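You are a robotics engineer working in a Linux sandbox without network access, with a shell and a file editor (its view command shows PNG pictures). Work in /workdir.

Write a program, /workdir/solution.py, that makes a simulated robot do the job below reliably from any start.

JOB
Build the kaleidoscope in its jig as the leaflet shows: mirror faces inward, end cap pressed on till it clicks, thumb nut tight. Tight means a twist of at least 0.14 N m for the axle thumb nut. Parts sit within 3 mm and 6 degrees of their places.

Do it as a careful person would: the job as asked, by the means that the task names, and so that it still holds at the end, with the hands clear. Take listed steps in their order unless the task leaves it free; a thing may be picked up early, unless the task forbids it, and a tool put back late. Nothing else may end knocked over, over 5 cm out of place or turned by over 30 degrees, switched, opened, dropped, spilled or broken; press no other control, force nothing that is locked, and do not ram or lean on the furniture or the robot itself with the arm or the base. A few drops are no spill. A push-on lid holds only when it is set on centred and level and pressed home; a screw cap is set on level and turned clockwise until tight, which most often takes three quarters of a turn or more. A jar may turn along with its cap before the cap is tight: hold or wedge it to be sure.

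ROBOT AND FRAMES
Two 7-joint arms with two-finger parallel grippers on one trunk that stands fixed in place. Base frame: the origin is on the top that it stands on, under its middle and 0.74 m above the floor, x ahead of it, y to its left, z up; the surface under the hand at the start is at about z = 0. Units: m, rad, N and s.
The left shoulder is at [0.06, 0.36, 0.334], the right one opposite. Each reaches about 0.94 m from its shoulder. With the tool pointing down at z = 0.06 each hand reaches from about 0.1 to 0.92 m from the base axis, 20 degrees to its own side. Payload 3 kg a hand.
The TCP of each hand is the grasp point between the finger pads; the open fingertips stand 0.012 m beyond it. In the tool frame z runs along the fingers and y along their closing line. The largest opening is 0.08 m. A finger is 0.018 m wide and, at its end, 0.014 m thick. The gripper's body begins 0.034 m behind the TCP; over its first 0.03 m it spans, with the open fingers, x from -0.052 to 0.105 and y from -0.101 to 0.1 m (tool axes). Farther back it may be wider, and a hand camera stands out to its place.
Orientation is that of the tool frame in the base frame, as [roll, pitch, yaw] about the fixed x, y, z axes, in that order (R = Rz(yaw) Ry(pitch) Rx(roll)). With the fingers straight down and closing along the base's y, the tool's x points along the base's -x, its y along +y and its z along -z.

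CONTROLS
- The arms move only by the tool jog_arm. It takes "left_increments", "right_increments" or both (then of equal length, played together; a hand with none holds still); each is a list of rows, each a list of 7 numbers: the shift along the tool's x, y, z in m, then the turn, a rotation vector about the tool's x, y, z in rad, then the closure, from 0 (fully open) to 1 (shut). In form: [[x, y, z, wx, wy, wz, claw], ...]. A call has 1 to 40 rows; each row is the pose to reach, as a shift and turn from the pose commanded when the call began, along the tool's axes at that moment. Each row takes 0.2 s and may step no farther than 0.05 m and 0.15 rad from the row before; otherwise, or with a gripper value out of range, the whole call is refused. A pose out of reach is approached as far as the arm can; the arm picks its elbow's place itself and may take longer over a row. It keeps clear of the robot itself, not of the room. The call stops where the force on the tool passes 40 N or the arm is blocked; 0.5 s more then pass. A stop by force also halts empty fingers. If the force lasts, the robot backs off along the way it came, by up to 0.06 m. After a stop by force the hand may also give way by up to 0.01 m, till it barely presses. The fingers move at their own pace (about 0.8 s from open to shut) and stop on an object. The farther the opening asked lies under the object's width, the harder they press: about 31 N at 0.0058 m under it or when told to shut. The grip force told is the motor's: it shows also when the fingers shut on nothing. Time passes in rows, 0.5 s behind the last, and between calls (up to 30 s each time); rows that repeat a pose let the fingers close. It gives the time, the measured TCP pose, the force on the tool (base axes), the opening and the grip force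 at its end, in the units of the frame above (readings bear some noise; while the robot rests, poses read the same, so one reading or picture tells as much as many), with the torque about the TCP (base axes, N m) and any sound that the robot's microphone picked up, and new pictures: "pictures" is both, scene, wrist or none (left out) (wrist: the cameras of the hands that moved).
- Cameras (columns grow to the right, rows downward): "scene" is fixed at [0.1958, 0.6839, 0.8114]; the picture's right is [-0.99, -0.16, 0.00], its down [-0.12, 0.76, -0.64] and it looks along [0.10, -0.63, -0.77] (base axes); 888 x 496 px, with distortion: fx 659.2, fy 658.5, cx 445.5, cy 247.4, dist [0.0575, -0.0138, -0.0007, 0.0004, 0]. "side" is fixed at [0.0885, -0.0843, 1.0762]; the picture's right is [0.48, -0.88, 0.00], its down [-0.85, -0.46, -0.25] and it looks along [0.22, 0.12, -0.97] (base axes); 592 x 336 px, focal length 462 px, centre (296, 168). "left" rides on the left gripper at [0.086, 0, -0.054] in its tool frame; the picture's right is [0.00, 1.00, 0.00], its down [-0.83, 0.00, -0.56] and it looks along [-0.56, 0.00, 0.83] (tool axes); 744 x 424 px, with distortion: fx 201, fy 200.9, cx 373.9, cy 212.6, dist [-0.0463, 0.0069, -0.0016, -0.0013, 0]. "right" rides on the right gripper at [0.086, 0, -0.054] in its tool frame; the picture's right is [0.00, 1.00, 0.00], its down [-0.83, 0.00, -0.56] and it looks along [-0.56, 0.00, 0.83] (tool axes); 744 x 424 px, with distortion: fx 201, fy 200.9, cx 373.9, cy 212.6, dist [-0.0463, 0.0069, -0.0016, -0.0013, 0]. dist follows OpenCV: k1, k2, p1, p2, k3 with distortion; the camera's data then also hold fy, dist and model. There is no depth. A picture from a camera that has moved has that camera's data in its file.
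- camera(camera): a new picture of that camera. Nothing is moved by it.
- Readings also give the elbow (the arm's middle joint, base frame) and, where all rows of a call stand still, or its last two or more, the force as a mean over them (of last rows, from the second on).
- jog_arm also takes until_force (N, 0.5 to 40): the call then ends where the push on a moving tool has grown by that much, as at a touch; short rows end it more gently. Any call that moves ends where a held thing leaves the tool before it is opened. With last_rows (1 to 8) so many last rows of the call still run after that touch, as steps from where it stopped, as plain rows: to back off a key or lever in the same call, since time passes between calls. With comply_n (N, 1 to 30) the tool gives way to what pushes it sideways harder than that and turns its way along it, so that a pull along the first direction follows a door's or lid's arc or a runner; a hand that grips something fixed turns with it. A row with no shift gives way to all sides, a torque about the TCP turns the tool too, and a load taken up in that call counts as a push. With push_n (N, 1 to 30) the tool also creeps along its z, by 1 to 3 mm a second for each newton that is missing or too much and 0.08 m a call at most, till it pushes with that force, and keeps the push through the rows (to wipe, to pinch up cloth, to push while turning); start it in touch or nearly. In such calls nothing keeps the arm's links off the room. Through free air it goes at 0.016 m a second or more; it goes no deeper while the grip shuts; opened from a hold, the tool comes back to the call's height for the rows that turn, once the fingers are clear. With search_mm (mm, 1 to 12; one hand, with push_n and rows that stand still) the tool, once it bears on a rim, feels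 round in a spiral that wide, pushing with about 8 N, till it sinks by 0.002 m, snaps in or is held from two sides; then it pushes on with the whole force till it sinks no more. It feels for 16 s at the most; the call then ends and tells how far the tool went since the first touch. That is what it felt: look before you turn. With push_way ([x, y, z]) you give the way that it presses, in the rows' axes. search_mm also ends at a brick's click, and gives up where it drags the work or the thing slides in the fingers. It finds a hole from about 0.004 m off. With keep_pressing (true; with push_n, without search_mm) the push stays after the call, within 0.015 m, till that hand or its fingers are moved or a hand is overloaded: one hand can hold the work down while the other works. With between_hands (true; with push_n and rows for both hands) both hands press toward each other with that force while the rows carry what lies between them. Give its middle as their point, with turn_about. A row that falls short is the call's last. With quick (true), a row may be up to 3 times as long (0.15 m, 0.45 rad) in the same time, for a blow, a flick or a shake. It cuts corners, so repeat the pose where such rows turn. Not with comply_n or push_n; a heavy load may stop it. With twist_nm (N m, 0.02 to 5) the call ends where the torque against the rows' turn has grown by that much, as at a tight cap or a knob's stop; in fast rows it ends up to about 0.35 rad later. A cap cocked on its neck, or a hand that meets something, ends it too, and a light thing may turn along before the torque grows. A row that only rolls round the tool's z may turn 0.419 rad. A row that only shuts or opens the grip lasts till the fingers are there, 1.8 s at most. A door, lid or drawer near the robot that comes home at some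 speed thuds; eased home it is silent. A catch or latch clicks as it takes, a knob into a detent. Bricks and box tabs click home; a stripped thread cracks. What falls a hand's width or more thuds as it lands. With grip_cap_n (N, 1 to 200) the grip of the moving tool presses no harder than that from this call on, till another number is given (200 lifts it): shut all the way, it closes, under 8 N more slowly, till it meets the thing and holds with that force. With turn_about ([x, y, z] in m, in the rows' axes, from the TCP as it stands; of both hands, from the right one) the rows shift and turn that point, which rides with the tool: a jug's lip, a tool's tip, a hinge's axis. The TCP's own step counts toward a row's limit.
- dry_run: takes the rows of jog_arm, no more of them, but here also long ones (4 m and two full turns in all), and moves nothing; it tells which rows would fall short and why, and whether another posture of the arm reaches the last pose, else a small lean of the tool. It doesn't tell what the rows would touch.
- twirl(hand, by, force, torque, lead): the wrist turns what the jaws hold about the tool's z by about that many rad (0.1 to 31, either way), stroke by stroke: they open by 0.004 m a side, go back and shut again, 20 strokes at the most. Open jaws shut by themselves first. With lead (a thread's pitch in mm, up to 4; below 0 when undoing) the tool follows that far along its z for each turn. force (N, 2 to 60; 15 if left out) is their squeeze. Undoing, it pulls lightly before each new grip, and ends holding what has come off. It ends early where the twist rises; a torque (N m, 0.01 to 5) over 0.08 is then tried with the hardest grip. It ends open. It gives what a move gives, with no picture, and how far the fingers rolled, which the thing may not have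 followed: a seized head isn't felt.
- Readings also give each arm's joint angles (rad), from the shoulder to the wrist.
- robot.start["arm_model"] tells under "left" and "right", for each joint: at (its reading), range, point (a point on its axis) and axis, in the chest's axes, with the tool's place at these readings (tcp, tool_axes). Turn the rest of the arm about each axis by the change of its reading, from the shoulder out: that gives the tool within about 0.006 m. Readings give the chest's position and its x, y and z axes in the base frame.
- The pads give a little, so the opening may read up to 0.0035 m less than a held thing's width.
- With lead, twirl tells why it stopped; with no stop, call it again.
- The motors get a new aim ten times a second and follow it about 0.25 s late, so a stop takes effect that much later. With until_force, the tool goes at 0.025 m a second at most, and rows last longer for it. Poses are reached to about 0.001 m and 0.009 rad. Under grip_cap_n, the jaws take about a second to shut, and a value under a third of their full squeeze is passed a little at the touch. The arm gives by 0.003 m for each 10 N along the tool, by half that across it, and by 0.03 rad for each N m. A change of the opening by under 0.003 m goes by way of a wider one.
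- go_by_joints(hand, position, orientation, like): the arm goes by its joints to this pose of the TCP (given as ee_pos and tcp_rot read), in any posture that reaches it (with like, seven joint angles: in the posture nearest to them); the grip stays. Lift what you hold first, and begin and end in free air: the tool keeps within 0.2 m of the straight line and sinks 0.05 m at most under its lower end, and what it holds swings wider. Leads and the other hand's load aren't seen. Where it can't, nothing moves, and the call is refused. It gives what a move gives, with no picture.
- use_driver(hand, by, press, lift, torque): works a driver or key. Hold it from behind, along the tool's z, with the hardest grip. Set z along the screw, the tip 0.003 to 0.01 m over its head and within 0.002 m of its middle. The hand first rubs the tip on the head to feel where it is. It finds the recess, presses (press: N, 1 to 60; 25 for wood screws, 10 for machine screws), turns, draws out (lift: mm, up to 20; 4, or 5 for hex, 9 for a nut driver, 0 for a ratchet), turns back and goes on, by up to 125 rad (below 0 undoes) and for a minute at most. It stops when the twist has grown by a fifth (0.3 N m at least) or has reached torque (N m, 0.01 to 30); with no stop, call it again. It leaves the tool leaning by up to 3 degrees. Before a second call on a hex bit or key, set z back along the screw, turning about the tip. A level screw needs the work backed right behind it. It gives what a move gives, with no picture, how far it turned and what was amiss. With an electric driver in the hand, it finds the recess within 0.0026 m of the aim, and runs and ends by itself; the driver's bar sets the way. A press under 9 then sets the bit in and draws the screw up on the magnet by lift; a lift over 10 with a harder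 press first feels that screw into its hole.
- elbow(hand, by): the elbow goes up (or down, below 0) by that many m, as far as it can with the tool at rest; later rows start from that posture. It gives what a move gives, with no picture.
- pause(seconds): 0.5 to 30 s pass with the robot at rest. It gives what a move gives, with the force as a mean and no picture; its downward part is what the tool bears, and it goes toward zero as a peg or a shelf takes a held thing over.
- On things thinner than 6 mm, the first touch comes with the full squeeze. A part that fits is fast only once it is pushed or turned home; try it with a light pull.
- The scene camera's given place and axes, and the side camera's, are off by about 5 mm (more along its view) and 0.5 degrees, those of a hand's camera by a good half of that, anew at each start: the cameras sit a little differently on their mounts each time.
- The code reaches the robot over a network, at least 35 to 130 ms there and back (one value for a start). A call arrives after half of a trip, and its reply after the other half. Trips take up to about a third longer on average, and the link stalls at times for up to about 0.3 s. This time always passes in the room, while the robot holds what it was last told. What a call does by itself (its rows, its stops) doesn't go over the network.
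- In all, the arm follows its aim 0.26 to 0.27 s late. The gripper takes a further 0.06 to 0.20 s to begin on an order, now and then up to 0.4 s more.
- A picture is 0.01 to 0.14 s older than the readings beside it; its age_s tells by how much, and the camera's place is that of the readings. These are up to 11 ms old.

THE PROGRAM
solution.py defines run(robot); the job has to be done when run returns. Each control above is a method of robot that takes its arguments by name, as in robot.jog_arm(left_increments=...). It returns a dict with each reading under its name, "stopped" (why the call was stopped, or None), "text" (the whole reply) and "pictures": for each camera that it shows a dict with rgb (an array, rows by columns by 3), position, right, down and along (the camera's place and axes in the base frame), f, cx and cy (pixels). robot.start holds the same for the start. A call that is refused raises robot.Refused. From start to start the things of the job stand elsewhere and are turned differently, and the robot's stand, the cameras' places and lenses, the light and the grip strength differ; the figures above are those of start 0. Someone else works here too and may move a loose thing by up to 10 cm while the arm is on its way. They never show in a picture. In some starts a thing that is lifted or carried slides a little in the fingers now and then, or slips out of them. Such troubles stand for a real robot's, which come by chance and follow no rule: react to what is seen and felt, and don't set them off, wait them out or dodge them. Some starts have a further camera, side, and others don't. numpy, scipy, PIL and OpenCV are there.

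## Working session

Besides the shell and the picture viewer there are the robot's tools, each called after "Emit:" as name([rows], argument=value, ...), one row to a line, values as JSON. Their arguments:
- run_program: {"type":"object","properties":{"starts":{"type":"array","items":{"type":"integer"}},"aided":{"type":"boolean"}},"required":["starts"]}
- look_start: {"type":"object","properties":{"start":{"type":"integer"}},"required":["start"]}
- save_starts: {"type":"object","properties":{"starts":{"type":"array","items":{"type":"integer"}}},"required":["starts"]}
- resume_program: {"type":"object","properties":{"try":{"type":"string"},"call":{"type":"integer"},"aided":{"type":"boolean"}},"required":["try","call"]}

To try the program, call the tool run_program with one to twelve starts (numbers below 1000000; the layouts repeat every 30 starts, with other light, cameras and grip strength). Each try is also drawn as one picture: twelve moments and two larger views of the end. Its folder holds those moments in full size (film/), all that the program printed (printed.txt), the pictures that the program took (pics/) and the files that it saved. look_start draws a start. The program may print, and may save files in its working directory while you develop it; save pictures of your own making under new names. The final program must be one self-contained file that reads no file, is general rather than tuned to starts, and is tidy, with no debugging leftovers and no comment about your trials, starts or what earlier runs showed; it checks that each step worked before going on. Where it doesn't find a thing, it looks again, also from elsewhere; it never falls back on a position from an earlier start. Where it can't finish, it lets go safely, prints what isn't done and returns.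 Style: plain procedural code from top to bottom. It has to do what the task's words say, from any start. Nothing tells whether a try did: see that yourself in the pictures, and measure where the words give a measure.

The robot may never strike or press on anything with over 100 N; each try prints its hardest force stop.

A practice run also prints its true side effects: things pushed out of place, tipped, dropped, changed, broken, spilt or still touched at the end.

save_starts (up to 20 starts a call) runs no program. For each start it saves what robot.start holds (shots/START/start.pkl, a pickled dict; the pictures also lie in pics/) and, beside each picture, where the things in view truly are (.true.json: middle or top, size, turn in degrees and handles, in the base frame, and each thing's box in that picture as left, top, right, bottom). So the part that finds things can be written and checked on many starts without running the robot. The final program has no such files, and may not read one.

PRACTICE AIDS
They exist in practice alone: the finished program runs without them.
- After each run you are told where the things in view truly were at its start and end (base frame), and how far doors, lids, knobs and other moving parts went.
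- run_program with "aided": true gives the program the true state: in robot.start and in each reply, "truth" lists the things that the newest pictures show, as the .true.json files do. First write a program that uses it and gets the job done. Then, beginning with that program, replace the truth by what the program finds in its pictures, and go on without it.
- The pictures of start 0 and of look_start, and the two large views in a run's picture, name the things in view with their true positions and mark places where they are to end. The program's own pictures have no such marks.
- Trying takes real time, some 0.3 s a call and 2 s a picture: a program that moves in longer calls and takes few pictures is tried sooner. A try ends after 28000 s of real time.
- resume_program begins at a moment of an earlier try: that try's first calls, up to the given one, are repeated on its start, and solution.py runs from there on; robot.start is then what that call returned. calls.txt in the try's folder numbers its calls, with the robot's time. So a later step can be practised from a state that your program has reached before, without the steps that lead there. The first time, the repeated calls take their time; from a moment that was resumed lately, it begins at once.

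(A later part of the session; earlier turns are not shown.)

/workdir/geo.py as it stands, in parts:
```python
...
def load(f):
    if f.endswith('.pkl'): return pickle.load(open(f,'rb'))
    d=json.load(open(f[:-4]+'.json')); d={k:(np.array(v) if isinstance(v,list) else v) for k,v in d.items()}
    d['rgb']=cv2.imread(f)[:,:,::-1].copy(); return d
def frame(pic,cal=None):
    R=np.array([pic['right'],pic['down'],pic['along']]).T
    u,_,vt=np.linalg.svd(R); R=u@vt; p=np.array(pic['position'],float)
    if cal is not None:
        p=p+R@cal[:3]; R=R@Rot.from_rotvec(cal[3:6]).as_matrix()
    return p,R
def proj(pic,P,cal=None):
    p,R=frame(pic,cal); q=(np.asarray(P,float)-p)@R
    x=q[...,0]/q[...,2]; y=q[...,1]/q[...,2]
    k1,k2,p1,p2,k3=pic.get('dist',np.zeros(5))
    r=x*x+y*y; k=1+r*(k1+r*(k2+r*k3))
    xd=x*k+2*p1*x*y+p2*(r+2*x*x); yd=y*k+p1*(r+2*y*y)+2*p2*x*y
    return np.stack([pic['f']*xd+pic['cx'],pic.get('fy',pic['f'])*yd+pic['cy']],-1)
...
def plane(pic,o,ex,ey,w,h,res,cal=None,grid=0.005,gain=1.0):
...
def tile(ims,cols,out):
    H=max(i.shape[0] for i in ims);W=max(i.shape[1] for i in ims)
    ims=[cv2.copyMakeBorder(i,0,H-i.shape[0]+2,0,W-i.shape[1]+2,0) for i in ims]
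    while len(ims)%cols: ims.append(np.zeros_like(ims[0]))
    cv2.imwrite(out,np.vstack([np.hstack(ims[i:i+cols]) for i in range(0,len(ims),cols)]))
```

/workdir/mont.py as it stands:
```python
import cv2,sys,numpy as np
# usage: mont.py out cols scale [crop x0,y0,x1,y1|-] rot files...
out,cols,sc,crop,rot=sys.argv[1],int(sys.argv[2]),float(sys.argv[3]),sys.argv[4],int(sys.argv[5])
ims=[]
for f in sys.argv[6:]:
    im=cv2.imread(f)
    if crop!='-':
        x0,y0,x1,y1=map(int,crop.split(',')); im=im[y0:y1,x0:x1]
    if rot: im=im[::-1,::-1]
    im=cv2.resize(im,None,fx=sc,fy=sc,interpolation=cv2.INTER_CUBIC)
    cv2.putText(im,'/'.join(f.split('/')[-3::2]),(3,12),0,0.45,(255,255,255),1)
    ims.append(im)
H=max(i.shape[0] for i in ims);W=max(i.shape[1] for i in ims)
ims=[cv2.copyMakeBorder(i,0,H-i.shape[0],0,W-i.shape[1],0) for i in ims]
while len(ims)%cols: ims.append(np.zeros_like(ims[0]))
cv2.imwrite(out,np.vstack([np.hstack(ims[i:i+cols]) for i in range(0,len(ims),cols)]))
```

View /workdir/v/a.png

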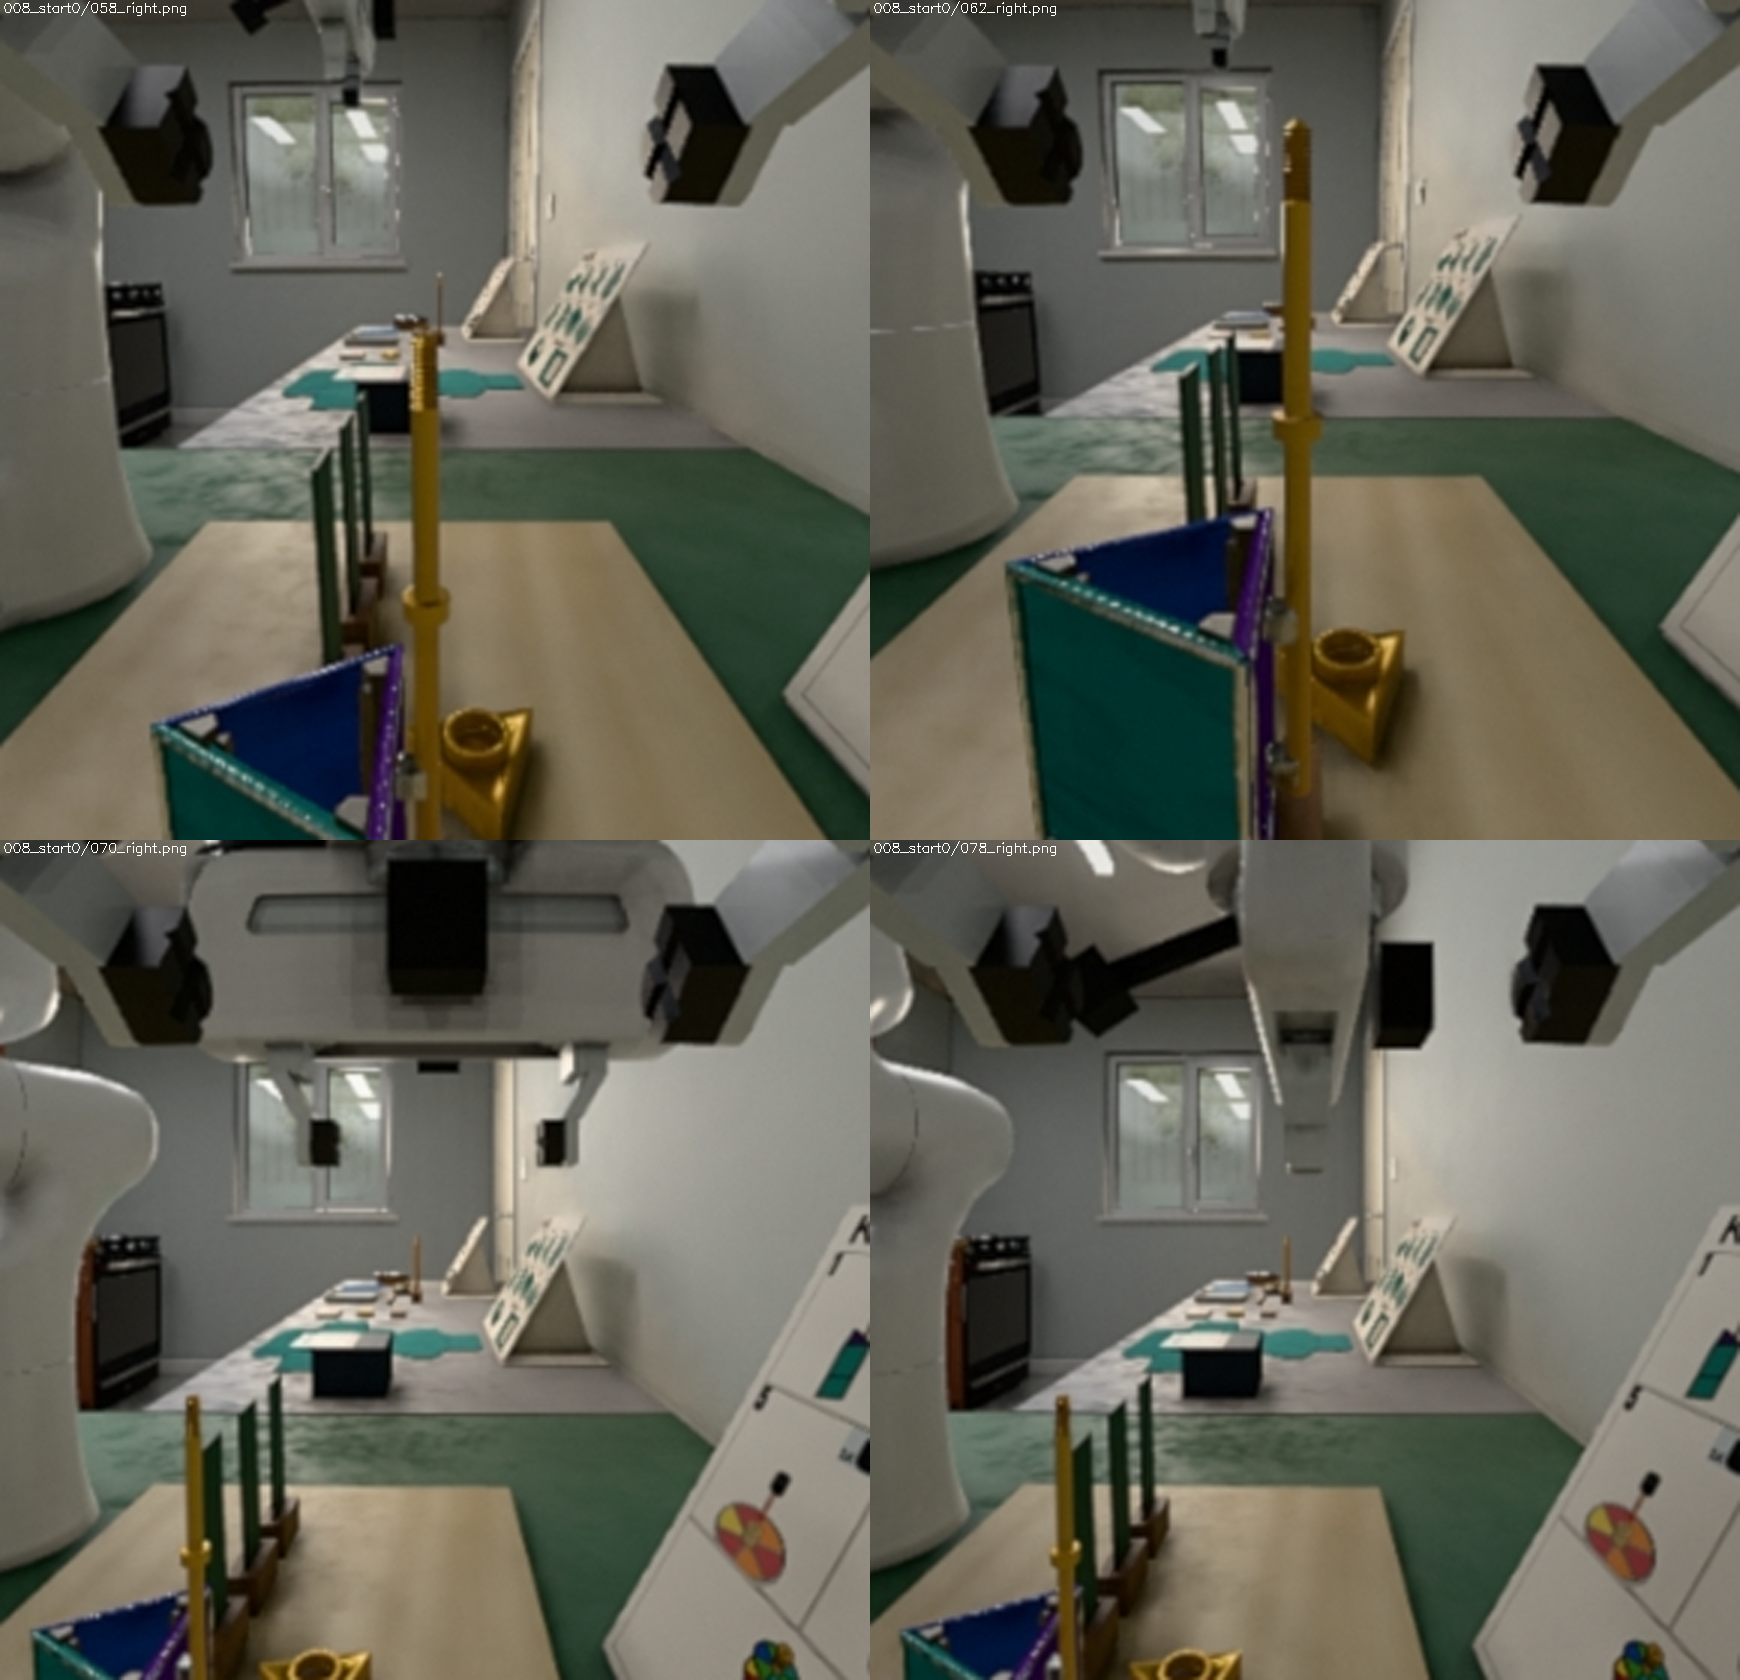

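View /workdir/v/b.png

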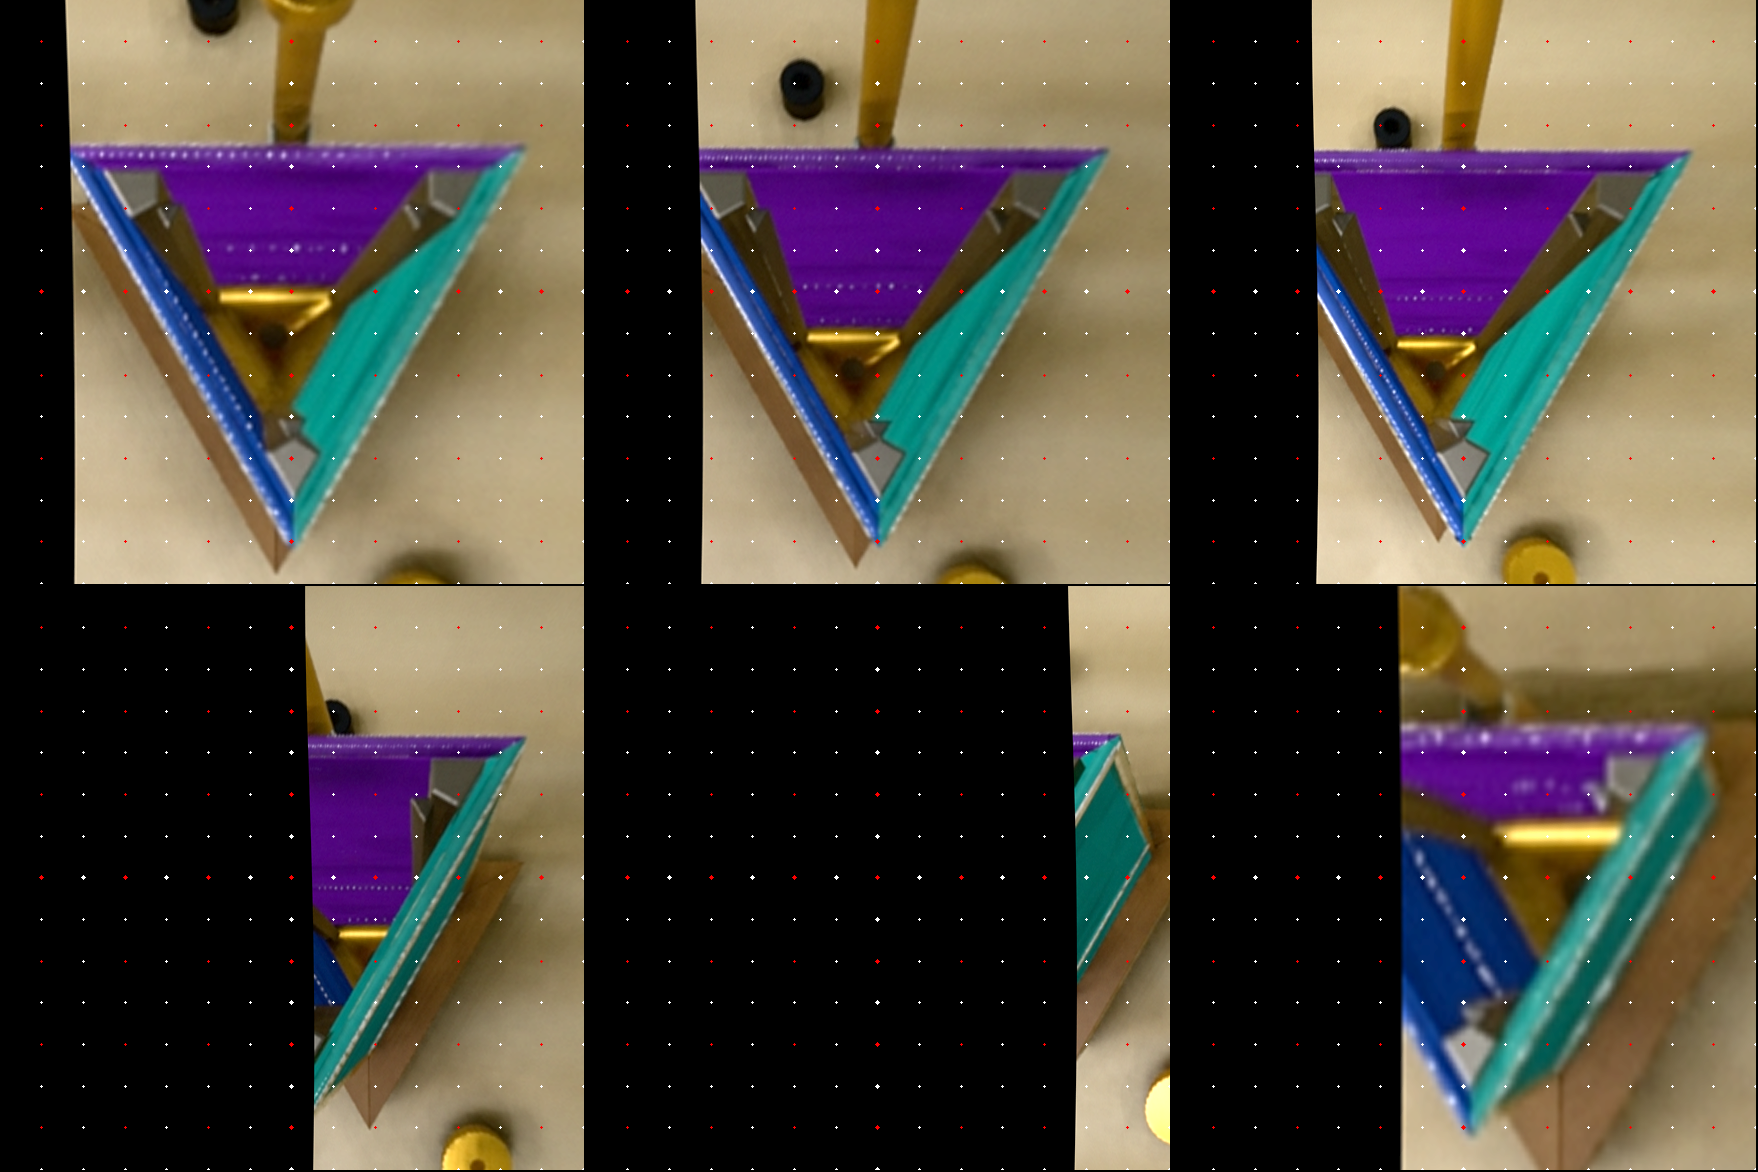

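```bash
cd /workdir; F=($(ls runs/008_start0/pics/*right.png)); python3 mont.py v/a.png 2 1.2 - 0 ${F[@]:1:6}
```

```text
(no output)
```

View /workdir/v/a.png

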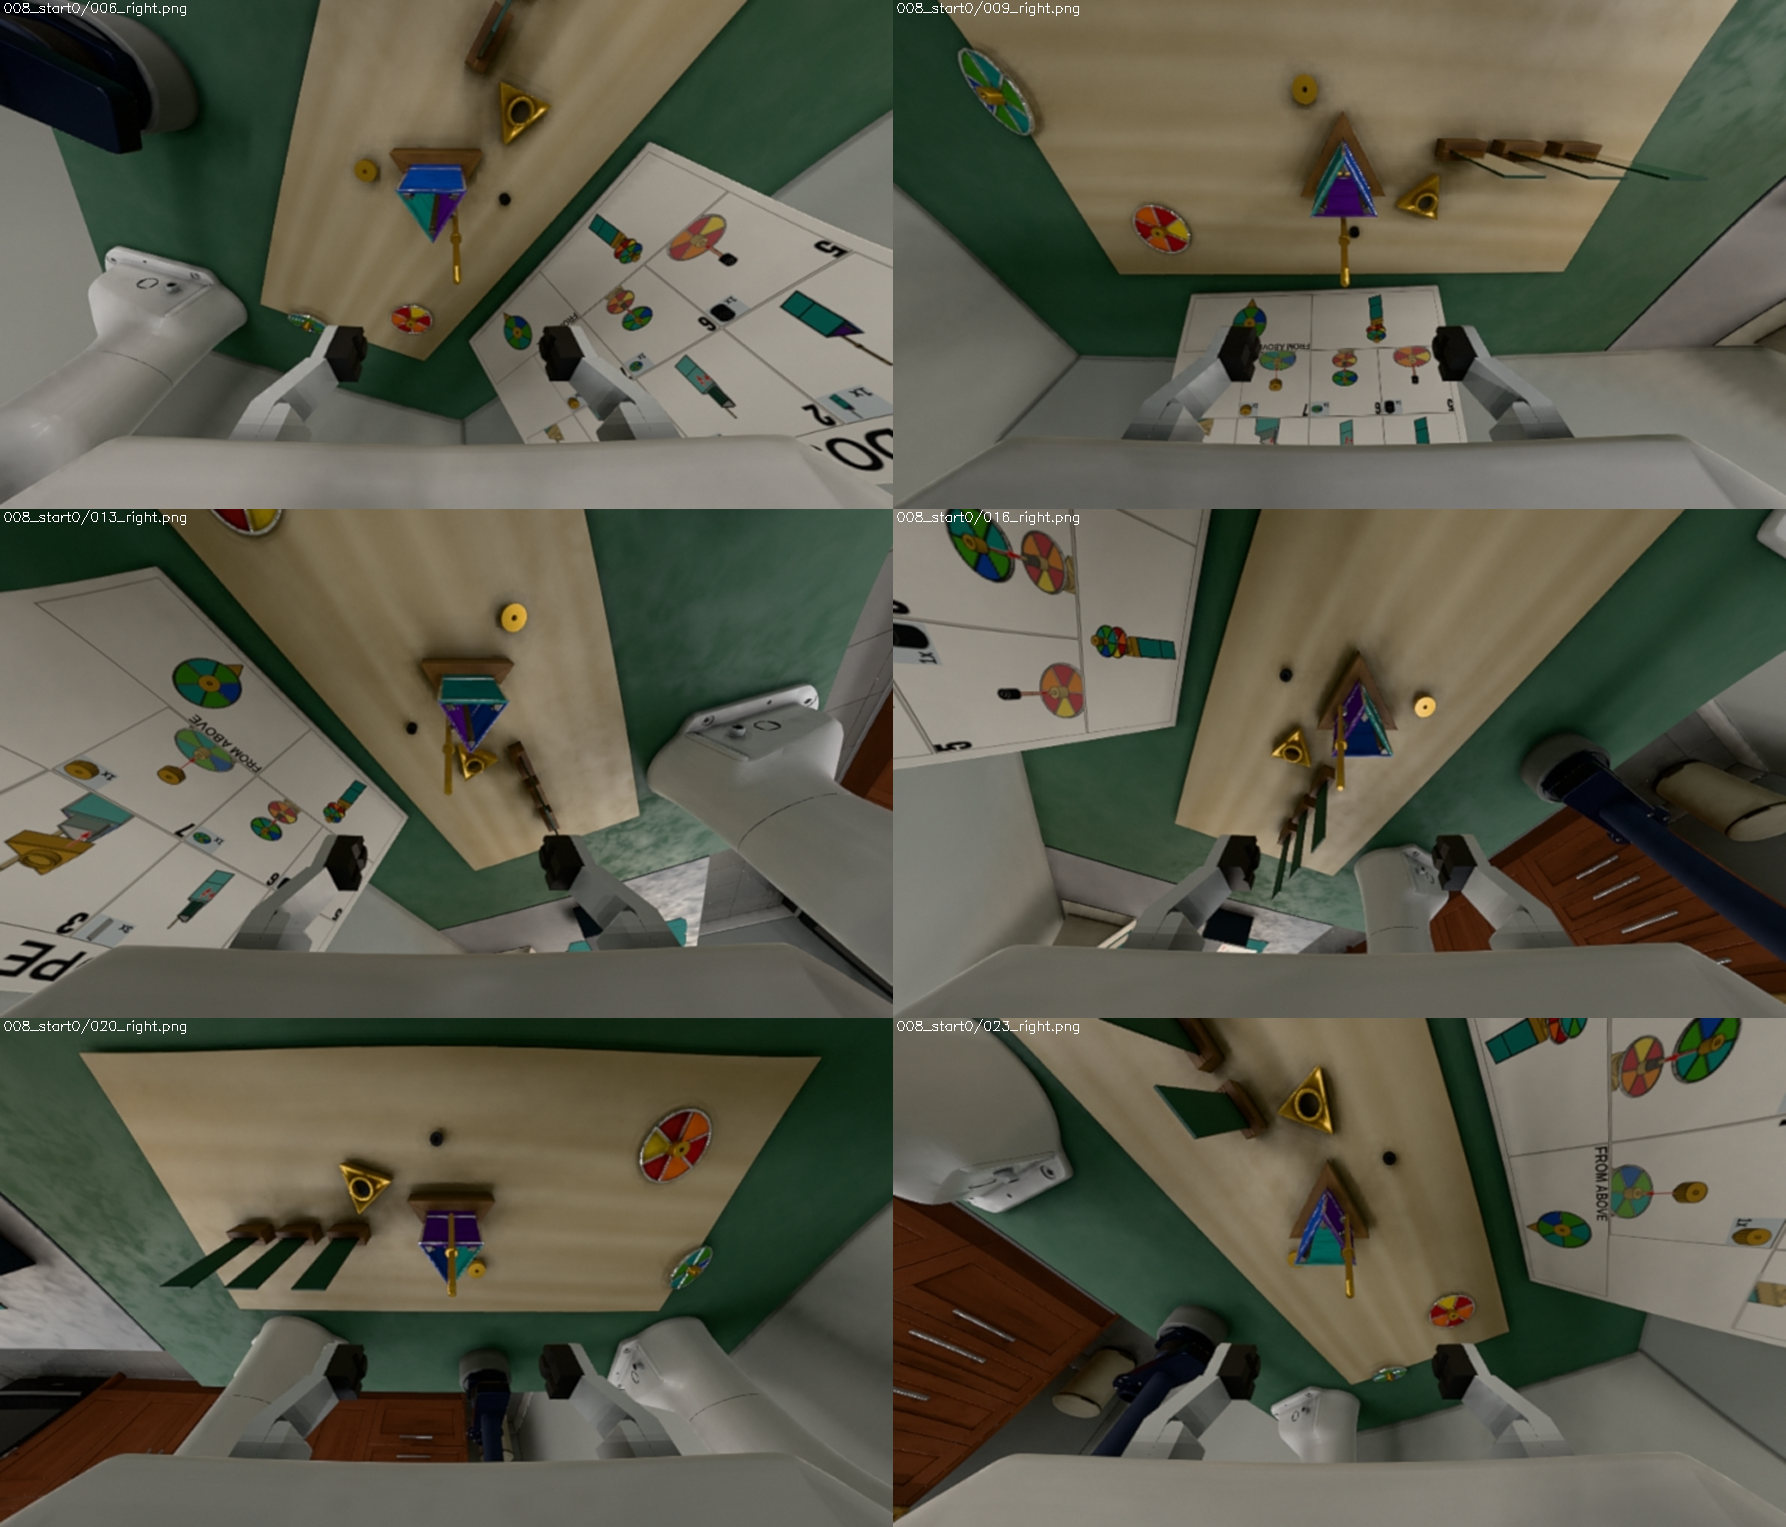

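```bash
cd /workdir; cat >> geo.py <<'E'
def prep(pic):
    if 'lin' not in pic: pic['lin']=pic['rgb'].astype(np.float32)
    return pic['lin']
def find_edges(pic,P,T,reach,cal=None,W=None):
    """returns uv, normal, strength; W: optional colour weights (signed along +normal)"""
    im=prep(pic)
    a=proj(pic,P,cal); t=proj(pic,P+1e-4*T,cal)-a; t/=np.linalg.norm(t,axis=1,keepdims=True)+1e-12
    n=np.c_[t[:,1],-t[:,0]]
    s=np.arange(-reach-1,reach+1.01,0.25)
    acc=0
    for k in (-1,0,1):
        q=(a[:,None]+s[None,:,None]*n[:,None]+k*t[:,None]).astype(np.float32)
        acc=acc+cv2.remap(im,q[...,0],q[...,1],cv2.INTER_CUBIC,borderMode=cv2.BORDER_REPLICATE)/3
    g=(acc[:,6:]-acc[:,:-6])/1.5; s=s[3:-3]
    sc=np.linalg.norm(g,axis=2) if W is None else g@np.array(W)
    i=np.clip(sc.argmax(1),1,len(s)-2); r=np.arange(len(i))
    y0,y1,y2=sc[r,i-1],sc[r,i],sc[r,i+1]
    off=s[i]+0.25*np.clip(0.5*(y0-y2)/np.minimum(y0-2*y1+y2,-1e-6),-1,1)
    p,R=frame(pic,cal); z=(P-p)@R
    ok=(y1>=y0)&(y1>=y2)&(a[:,0]>4)&(a[:,0]<739)&(a[:,1]>4)&(a[:,1]<345)&(z[:,2]>0.3*np.hypot(z[:,0],z[:,1]))
    return a+off[:,None]*n,n,y1*ok
def seg(a,b,n,m=0.08):
    a=np.array(a,float);b=np.array(b,float); u=np.linspace(m,1-m,n)[:,None]
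    return a+(b-a)*u,np.tile((b-a)/np.linalg.norm(b-a),(n,1))
def draw(pic,Ps,cal=None,sc=3,crop=None,pts=None):
    im=cv2.resize(pic['rgb'][:,:,::-1],None,fx=sc,fy=sc,interpolation=cv2.INTER_CUBIC)
    im=np.clip(255*(im/255.*1.3)**0.85,0,255).astype(np.uint8)
    for u in proj(pic,Ps,cal):
        if np.all(np.abs(u)<2000): cv2.circle(im,tuple(np.round((u+.5)*sc-.5).astype(int)),1,(0,0,255),-1)
    if pts is not None:
        for u in pts: cv2.circle(im,tuple(np.round((u+.5)*sc-.5).astype(int)),1,(0,255,0),-1)
    if crop is not None:
        c=proj(pic,np.array(crop[0]),cal); r=crop[1]
        im=cv2.getRectSubPix(im,(int(2*r*sc),int(2*r*sc)),(float(int(c[0]*sc)),float(int(c[1]*sc))))
    return im
E
cat > ba0.py <<'E'
from geo import *
fs=['runs/008_start0/p%03d.pkl'%i for i in range(1,15)]+['runs/005_start0/p%03d.pkl'%i for i in (4,5,6)]
pics=[load(f) for f in fs]
names='cx cy cz rx ry rz bx by byaw bw bl kx ky kyaw kr kz jr jz ax ay ar'.split()
x0=dict(cx=0,cy=0,cz=0,rx=0,ry=0,rz=0,bx=.32,by=.07,byaw=0,bw=.165,bl=.36,kx=.32,ky=.07,kyaw=0,kr=.0162,kz=.121,jr=.0295,jz=.042,ax=.343,ay=.07,ar=.0025)
x=np.array([x0[n] for n in names],float)
def tri(c,r,z,yaw=0): return [np.array([c[0]+2*r*np.cos(a+yaw),c[1]+2*r*np.sin(a+yaw),z]) for a in np.radians([-60,60,180])]
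def model(x,pic):
    d=dict(zip(names,x)); out=[]
    c=np.array(pic['position'])
    Rb=Rot.from_euler('z',d['byaw']).as_matrix()
    B=[np.array([d['bx'],d['by'],0.012])+Rb@[sx*d['bw'],sy*d['bl'],0] for sx,sy in ((1,-1),(1,1),(-1,1),(-1,-1))]
    for i in range(4): out.append(('board',)+seg(B[i],B[(i+1)%4],40,0.02))
    K=tri((d['kx'],d['ky']),d['kr'],d['kz'],d['kyaw']); J=tri((d['bx'],d['by']),d['jr'],d['jz'],d['byaw'])
    for i in range(3):
        n=np.array([np.cos(i*2.094),np.sin(i*2.094),0])
        if (c-[.32,.07,0])@n<0.014: out.append(('rim',)+seg(K[i],K[(i+1)%3],25))
        if (c-[.32,.07,0])@n<0.027 and c[2]>0.2: out.append(('jig',)+seg(J[i],J[(i+1)%3],25))
    v=np.array([0.343,0.07,0])-c; v[2]=0; L=np.linalg.norm(v); v/=L; s=np.array([-v[1],v[0],0])
    if L>0.03:
      for sg in (1,-1):
        o=np.array([d['ax'],d['ay'],0])+sg*s*d['ar']
        out.append(('axle',)+seg(o+[0,0,0.158],o+[0,0,0.188],12))
    return out
for it,reach in enumerate([9,6,4,2.5,2,1.5,1.5]):
    obs=[]
    for p in pics:
        o=[]
        for k,P,T in model(x,p):
            uv,n,w=find_edges(p,P,T,reach if k=='board' else min(reach,3) ,x[:6]); o.append((uv,n,(w>10)*(1 if (k=='board' or it>1) else 0.01)))
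        obs.append(o)
    def res(x,split=False):
        r=[];ks=[]
        for p,o in zip(pics,obs):
            for (k,P,T),(uv,n,w) in zip(model(x,p),o):
                r.append((((proj(p,P,x[:6])-uv)*n).sum(1))[w>0]*w[w>0]); ks+= [k]*(w>0).sum()
        if split: return np.concatenate(r),np.array(ks)
        return np.concatenate(r+[(x-[x0[n] for n in names])*30])
    s=least_squares(res,x,loss='cauchy',f_scale=max(0.3,reach/6),x_scale=0.001); x=s.x
    r,ks=res(x,True)
    print(reach,{k:(round(float(np.median(abs(r[ks==k]))),2),int((ks==k).sum())) for k in set(ks.tolist())})
print({n:round(float(v)*1000,2) for n,v in zip(names,x)})
np.save('cal0R.npy',x[:6])
tile([draw(p,np.vstack([m[1] for m in model(x,p)]),x[:6],sc=3,crop=([.33,.07,.13],95)) for p in [pics[i] for i in (0,1,2,3,4,5,7,12,13)]],3,'v/a.png')
E
python3 ba0.py
```

```text
9 {'rim': (0.02, 388), 'board': (0.12, 1534), 'axle': (0.03, 131), 'jig': (0.01, 276)}
6 {'rim': (0.01, 529), 'board': (0.12, 1526), 'axle': (0.01, 179), 'jig': (0.01, 369)}
4 {'rim': (0.77, 534), 'board': (0.12, 1483), 'axle': (0.31, 183), 'jig': (0.39, 378)}
2.5 {'rim': (0.4, 544), 'board': (0.11, 1461), 'axle': (0.21, 224), 'jig': (0.3, 353)}
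2 {'rim': (0.39, 514), 'board': (0.12, 1452), 'axle': (0.28, 282), 'jig': (0.26, 348)}
1.5 {'rim': (0.33, 501), 'board': (0.12, 1437), 'axle': (0.27, 287), 'jig': (0.21, 338)}
1.5 {'rim': (0.33, 500), 'board': (0.12, 1437), 'axle': (0.28, 287), 'jig': (0.22, 338)}
{'cx': -2.35, 'cy': -1.65, 'cz': -5.27, 'rx': 2.01, 'ry': 2.96, 'rz': -1.17, 'bx': 319.9, 'by': 70.85, 'byaw': 0.91, 'bw': 164.95, 'bl': 359.85, 'kx': 319.15, 'ky': 72.32, 'kyaw': -0.34, 'kr': 18.48, 'kz': 118.25, 'jr': 28.35, 'jz': 42.18, 'ax': 342.95, 'ay': 70.62, 'ar': 2.45}
```

View /workdir/v/a.png

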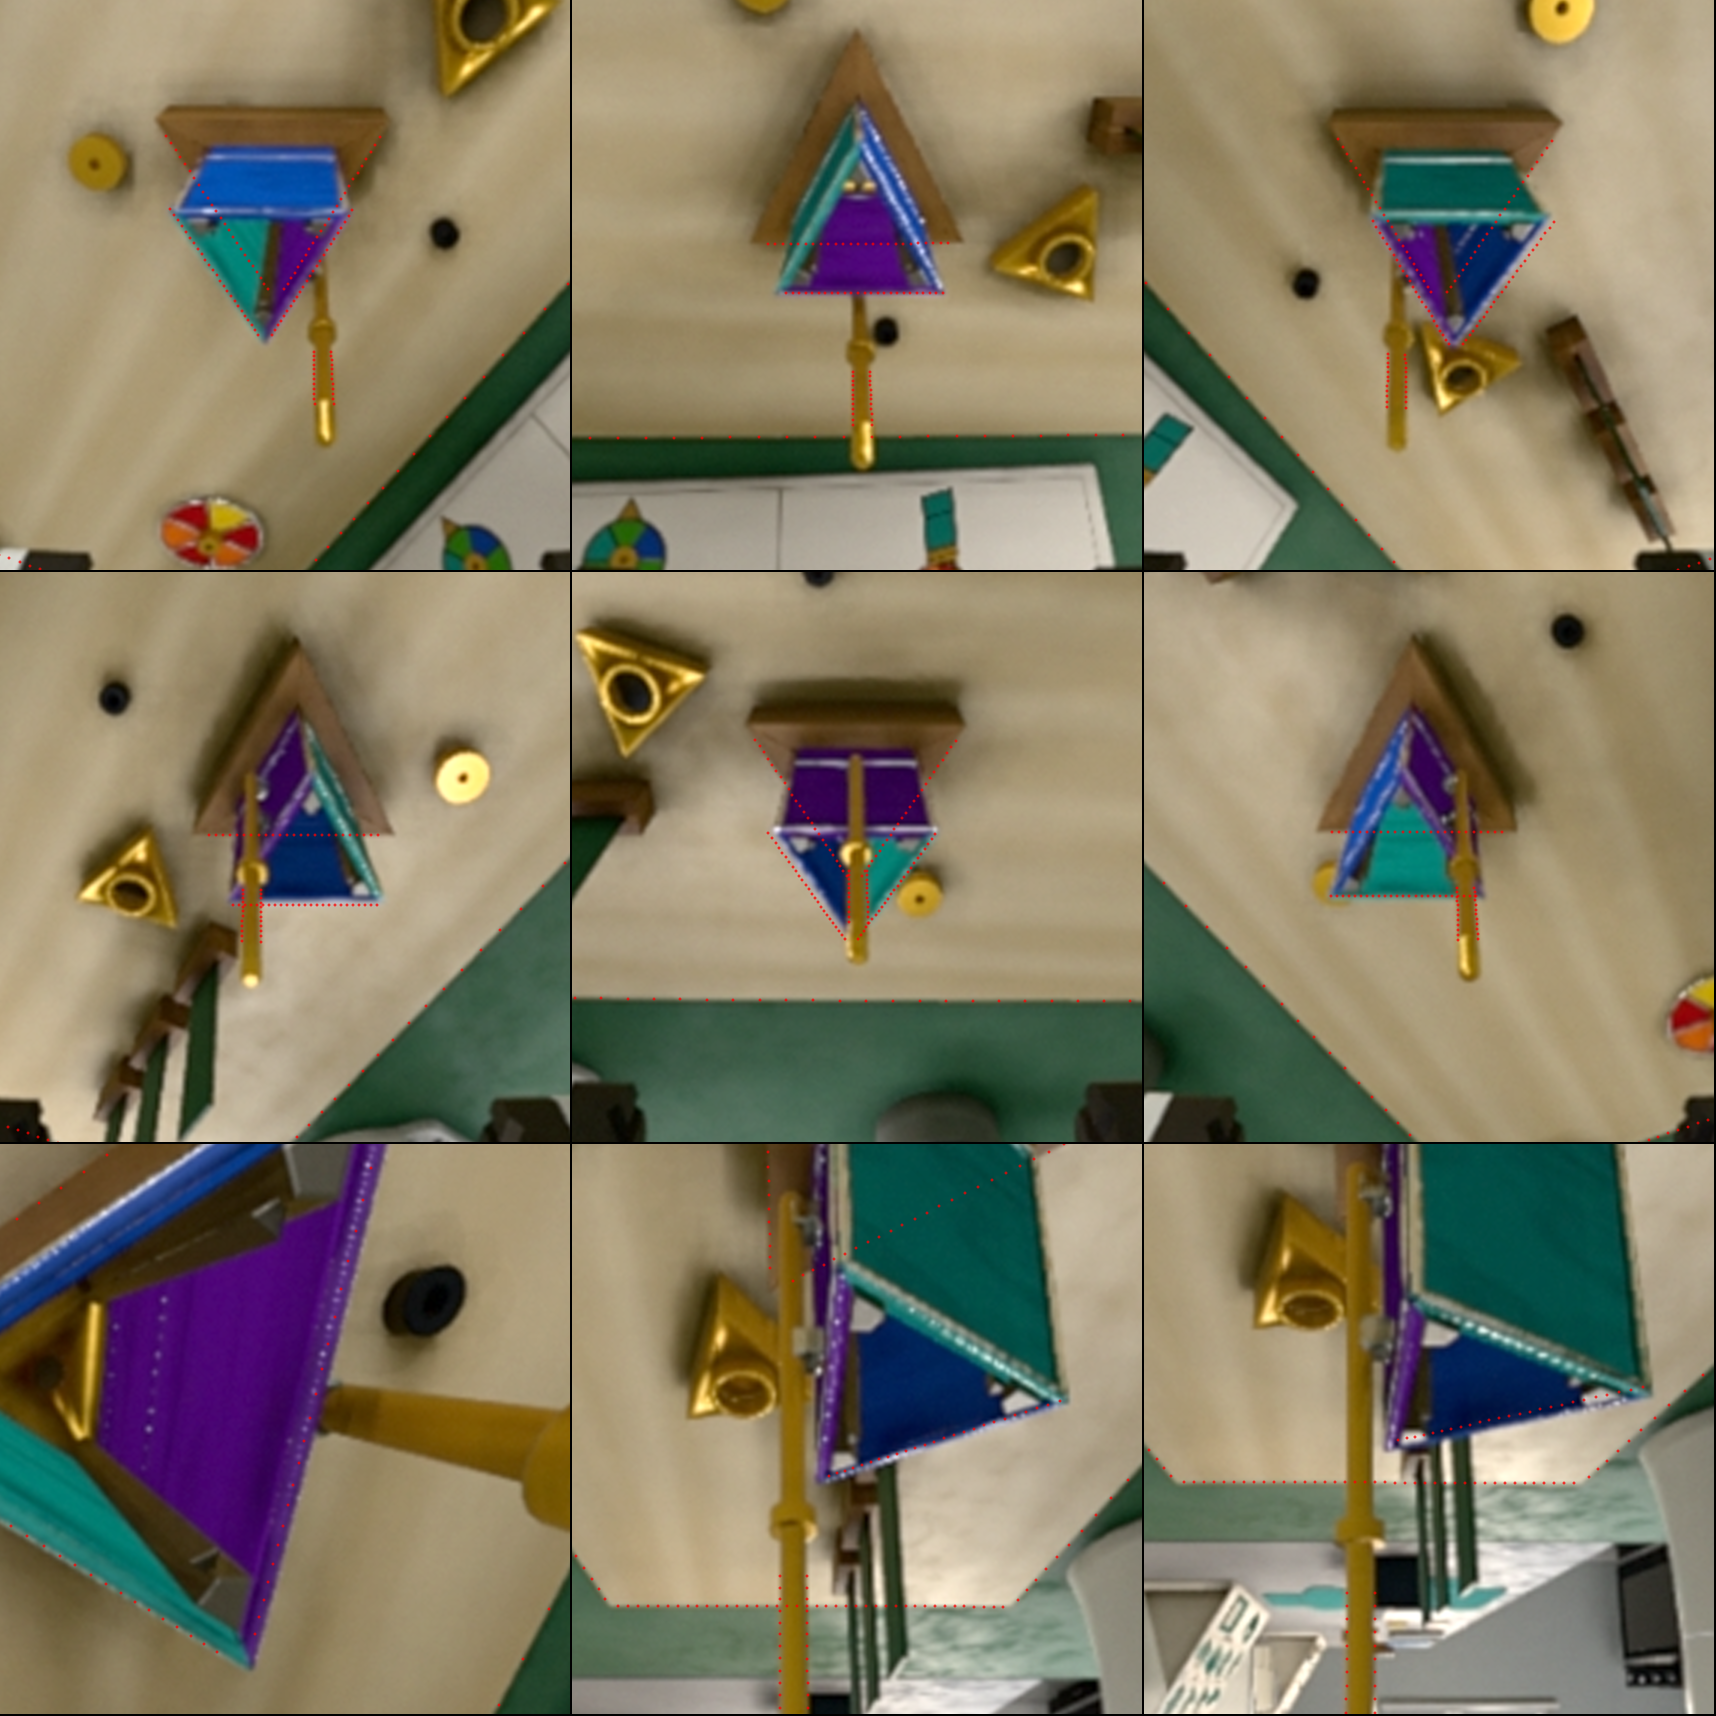

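```bash
cd /workdir; cat > t1.py <<'E'
from geo import *
cal=np.load('cal0R.npy')
fs=['runs/008_start0/p%03d.pkl'%i for i in (8,9,10)]
ims=[plane(load(f),[0.32,0.0707,0.124],[0,-1,0],[1,0,0],0.07,0.07,0.00012,gain=1.5,cal=cal) for f in fs]
fs=['runs/008_start0/p%03d.pkl'%i for i in (2,5,14)]
ims+=[plane(load(f),[0.32,0.0707,0.124],[0,-1,0],[1,0,0],0.07,0.07,0.00012,gain=1.5,cal=cal) for f in fs]
tile(ims,3,'v/b.png')
fs=['runs/008_start0/p%03d.pkl'%i for i in (13,14)]
ims=[plane(load(f),[0.343,0.0707,0.16],[1,0,0],[0,0,1],0.04,0.11,0.0001,gain=1.5,cal=cal) for f in fs]
ims+=[plane(load(f),[0.334,0.0707,0.10],[0,-1,0],[0,0,1],0.07,0.11,0.0001,gain=1.8,cal=cal) for f in ['runs/008_start0/p009.pkl']]
tile(ims,3,'v/a.png')
E
python3 t1.py
```

```text
(no output)
```

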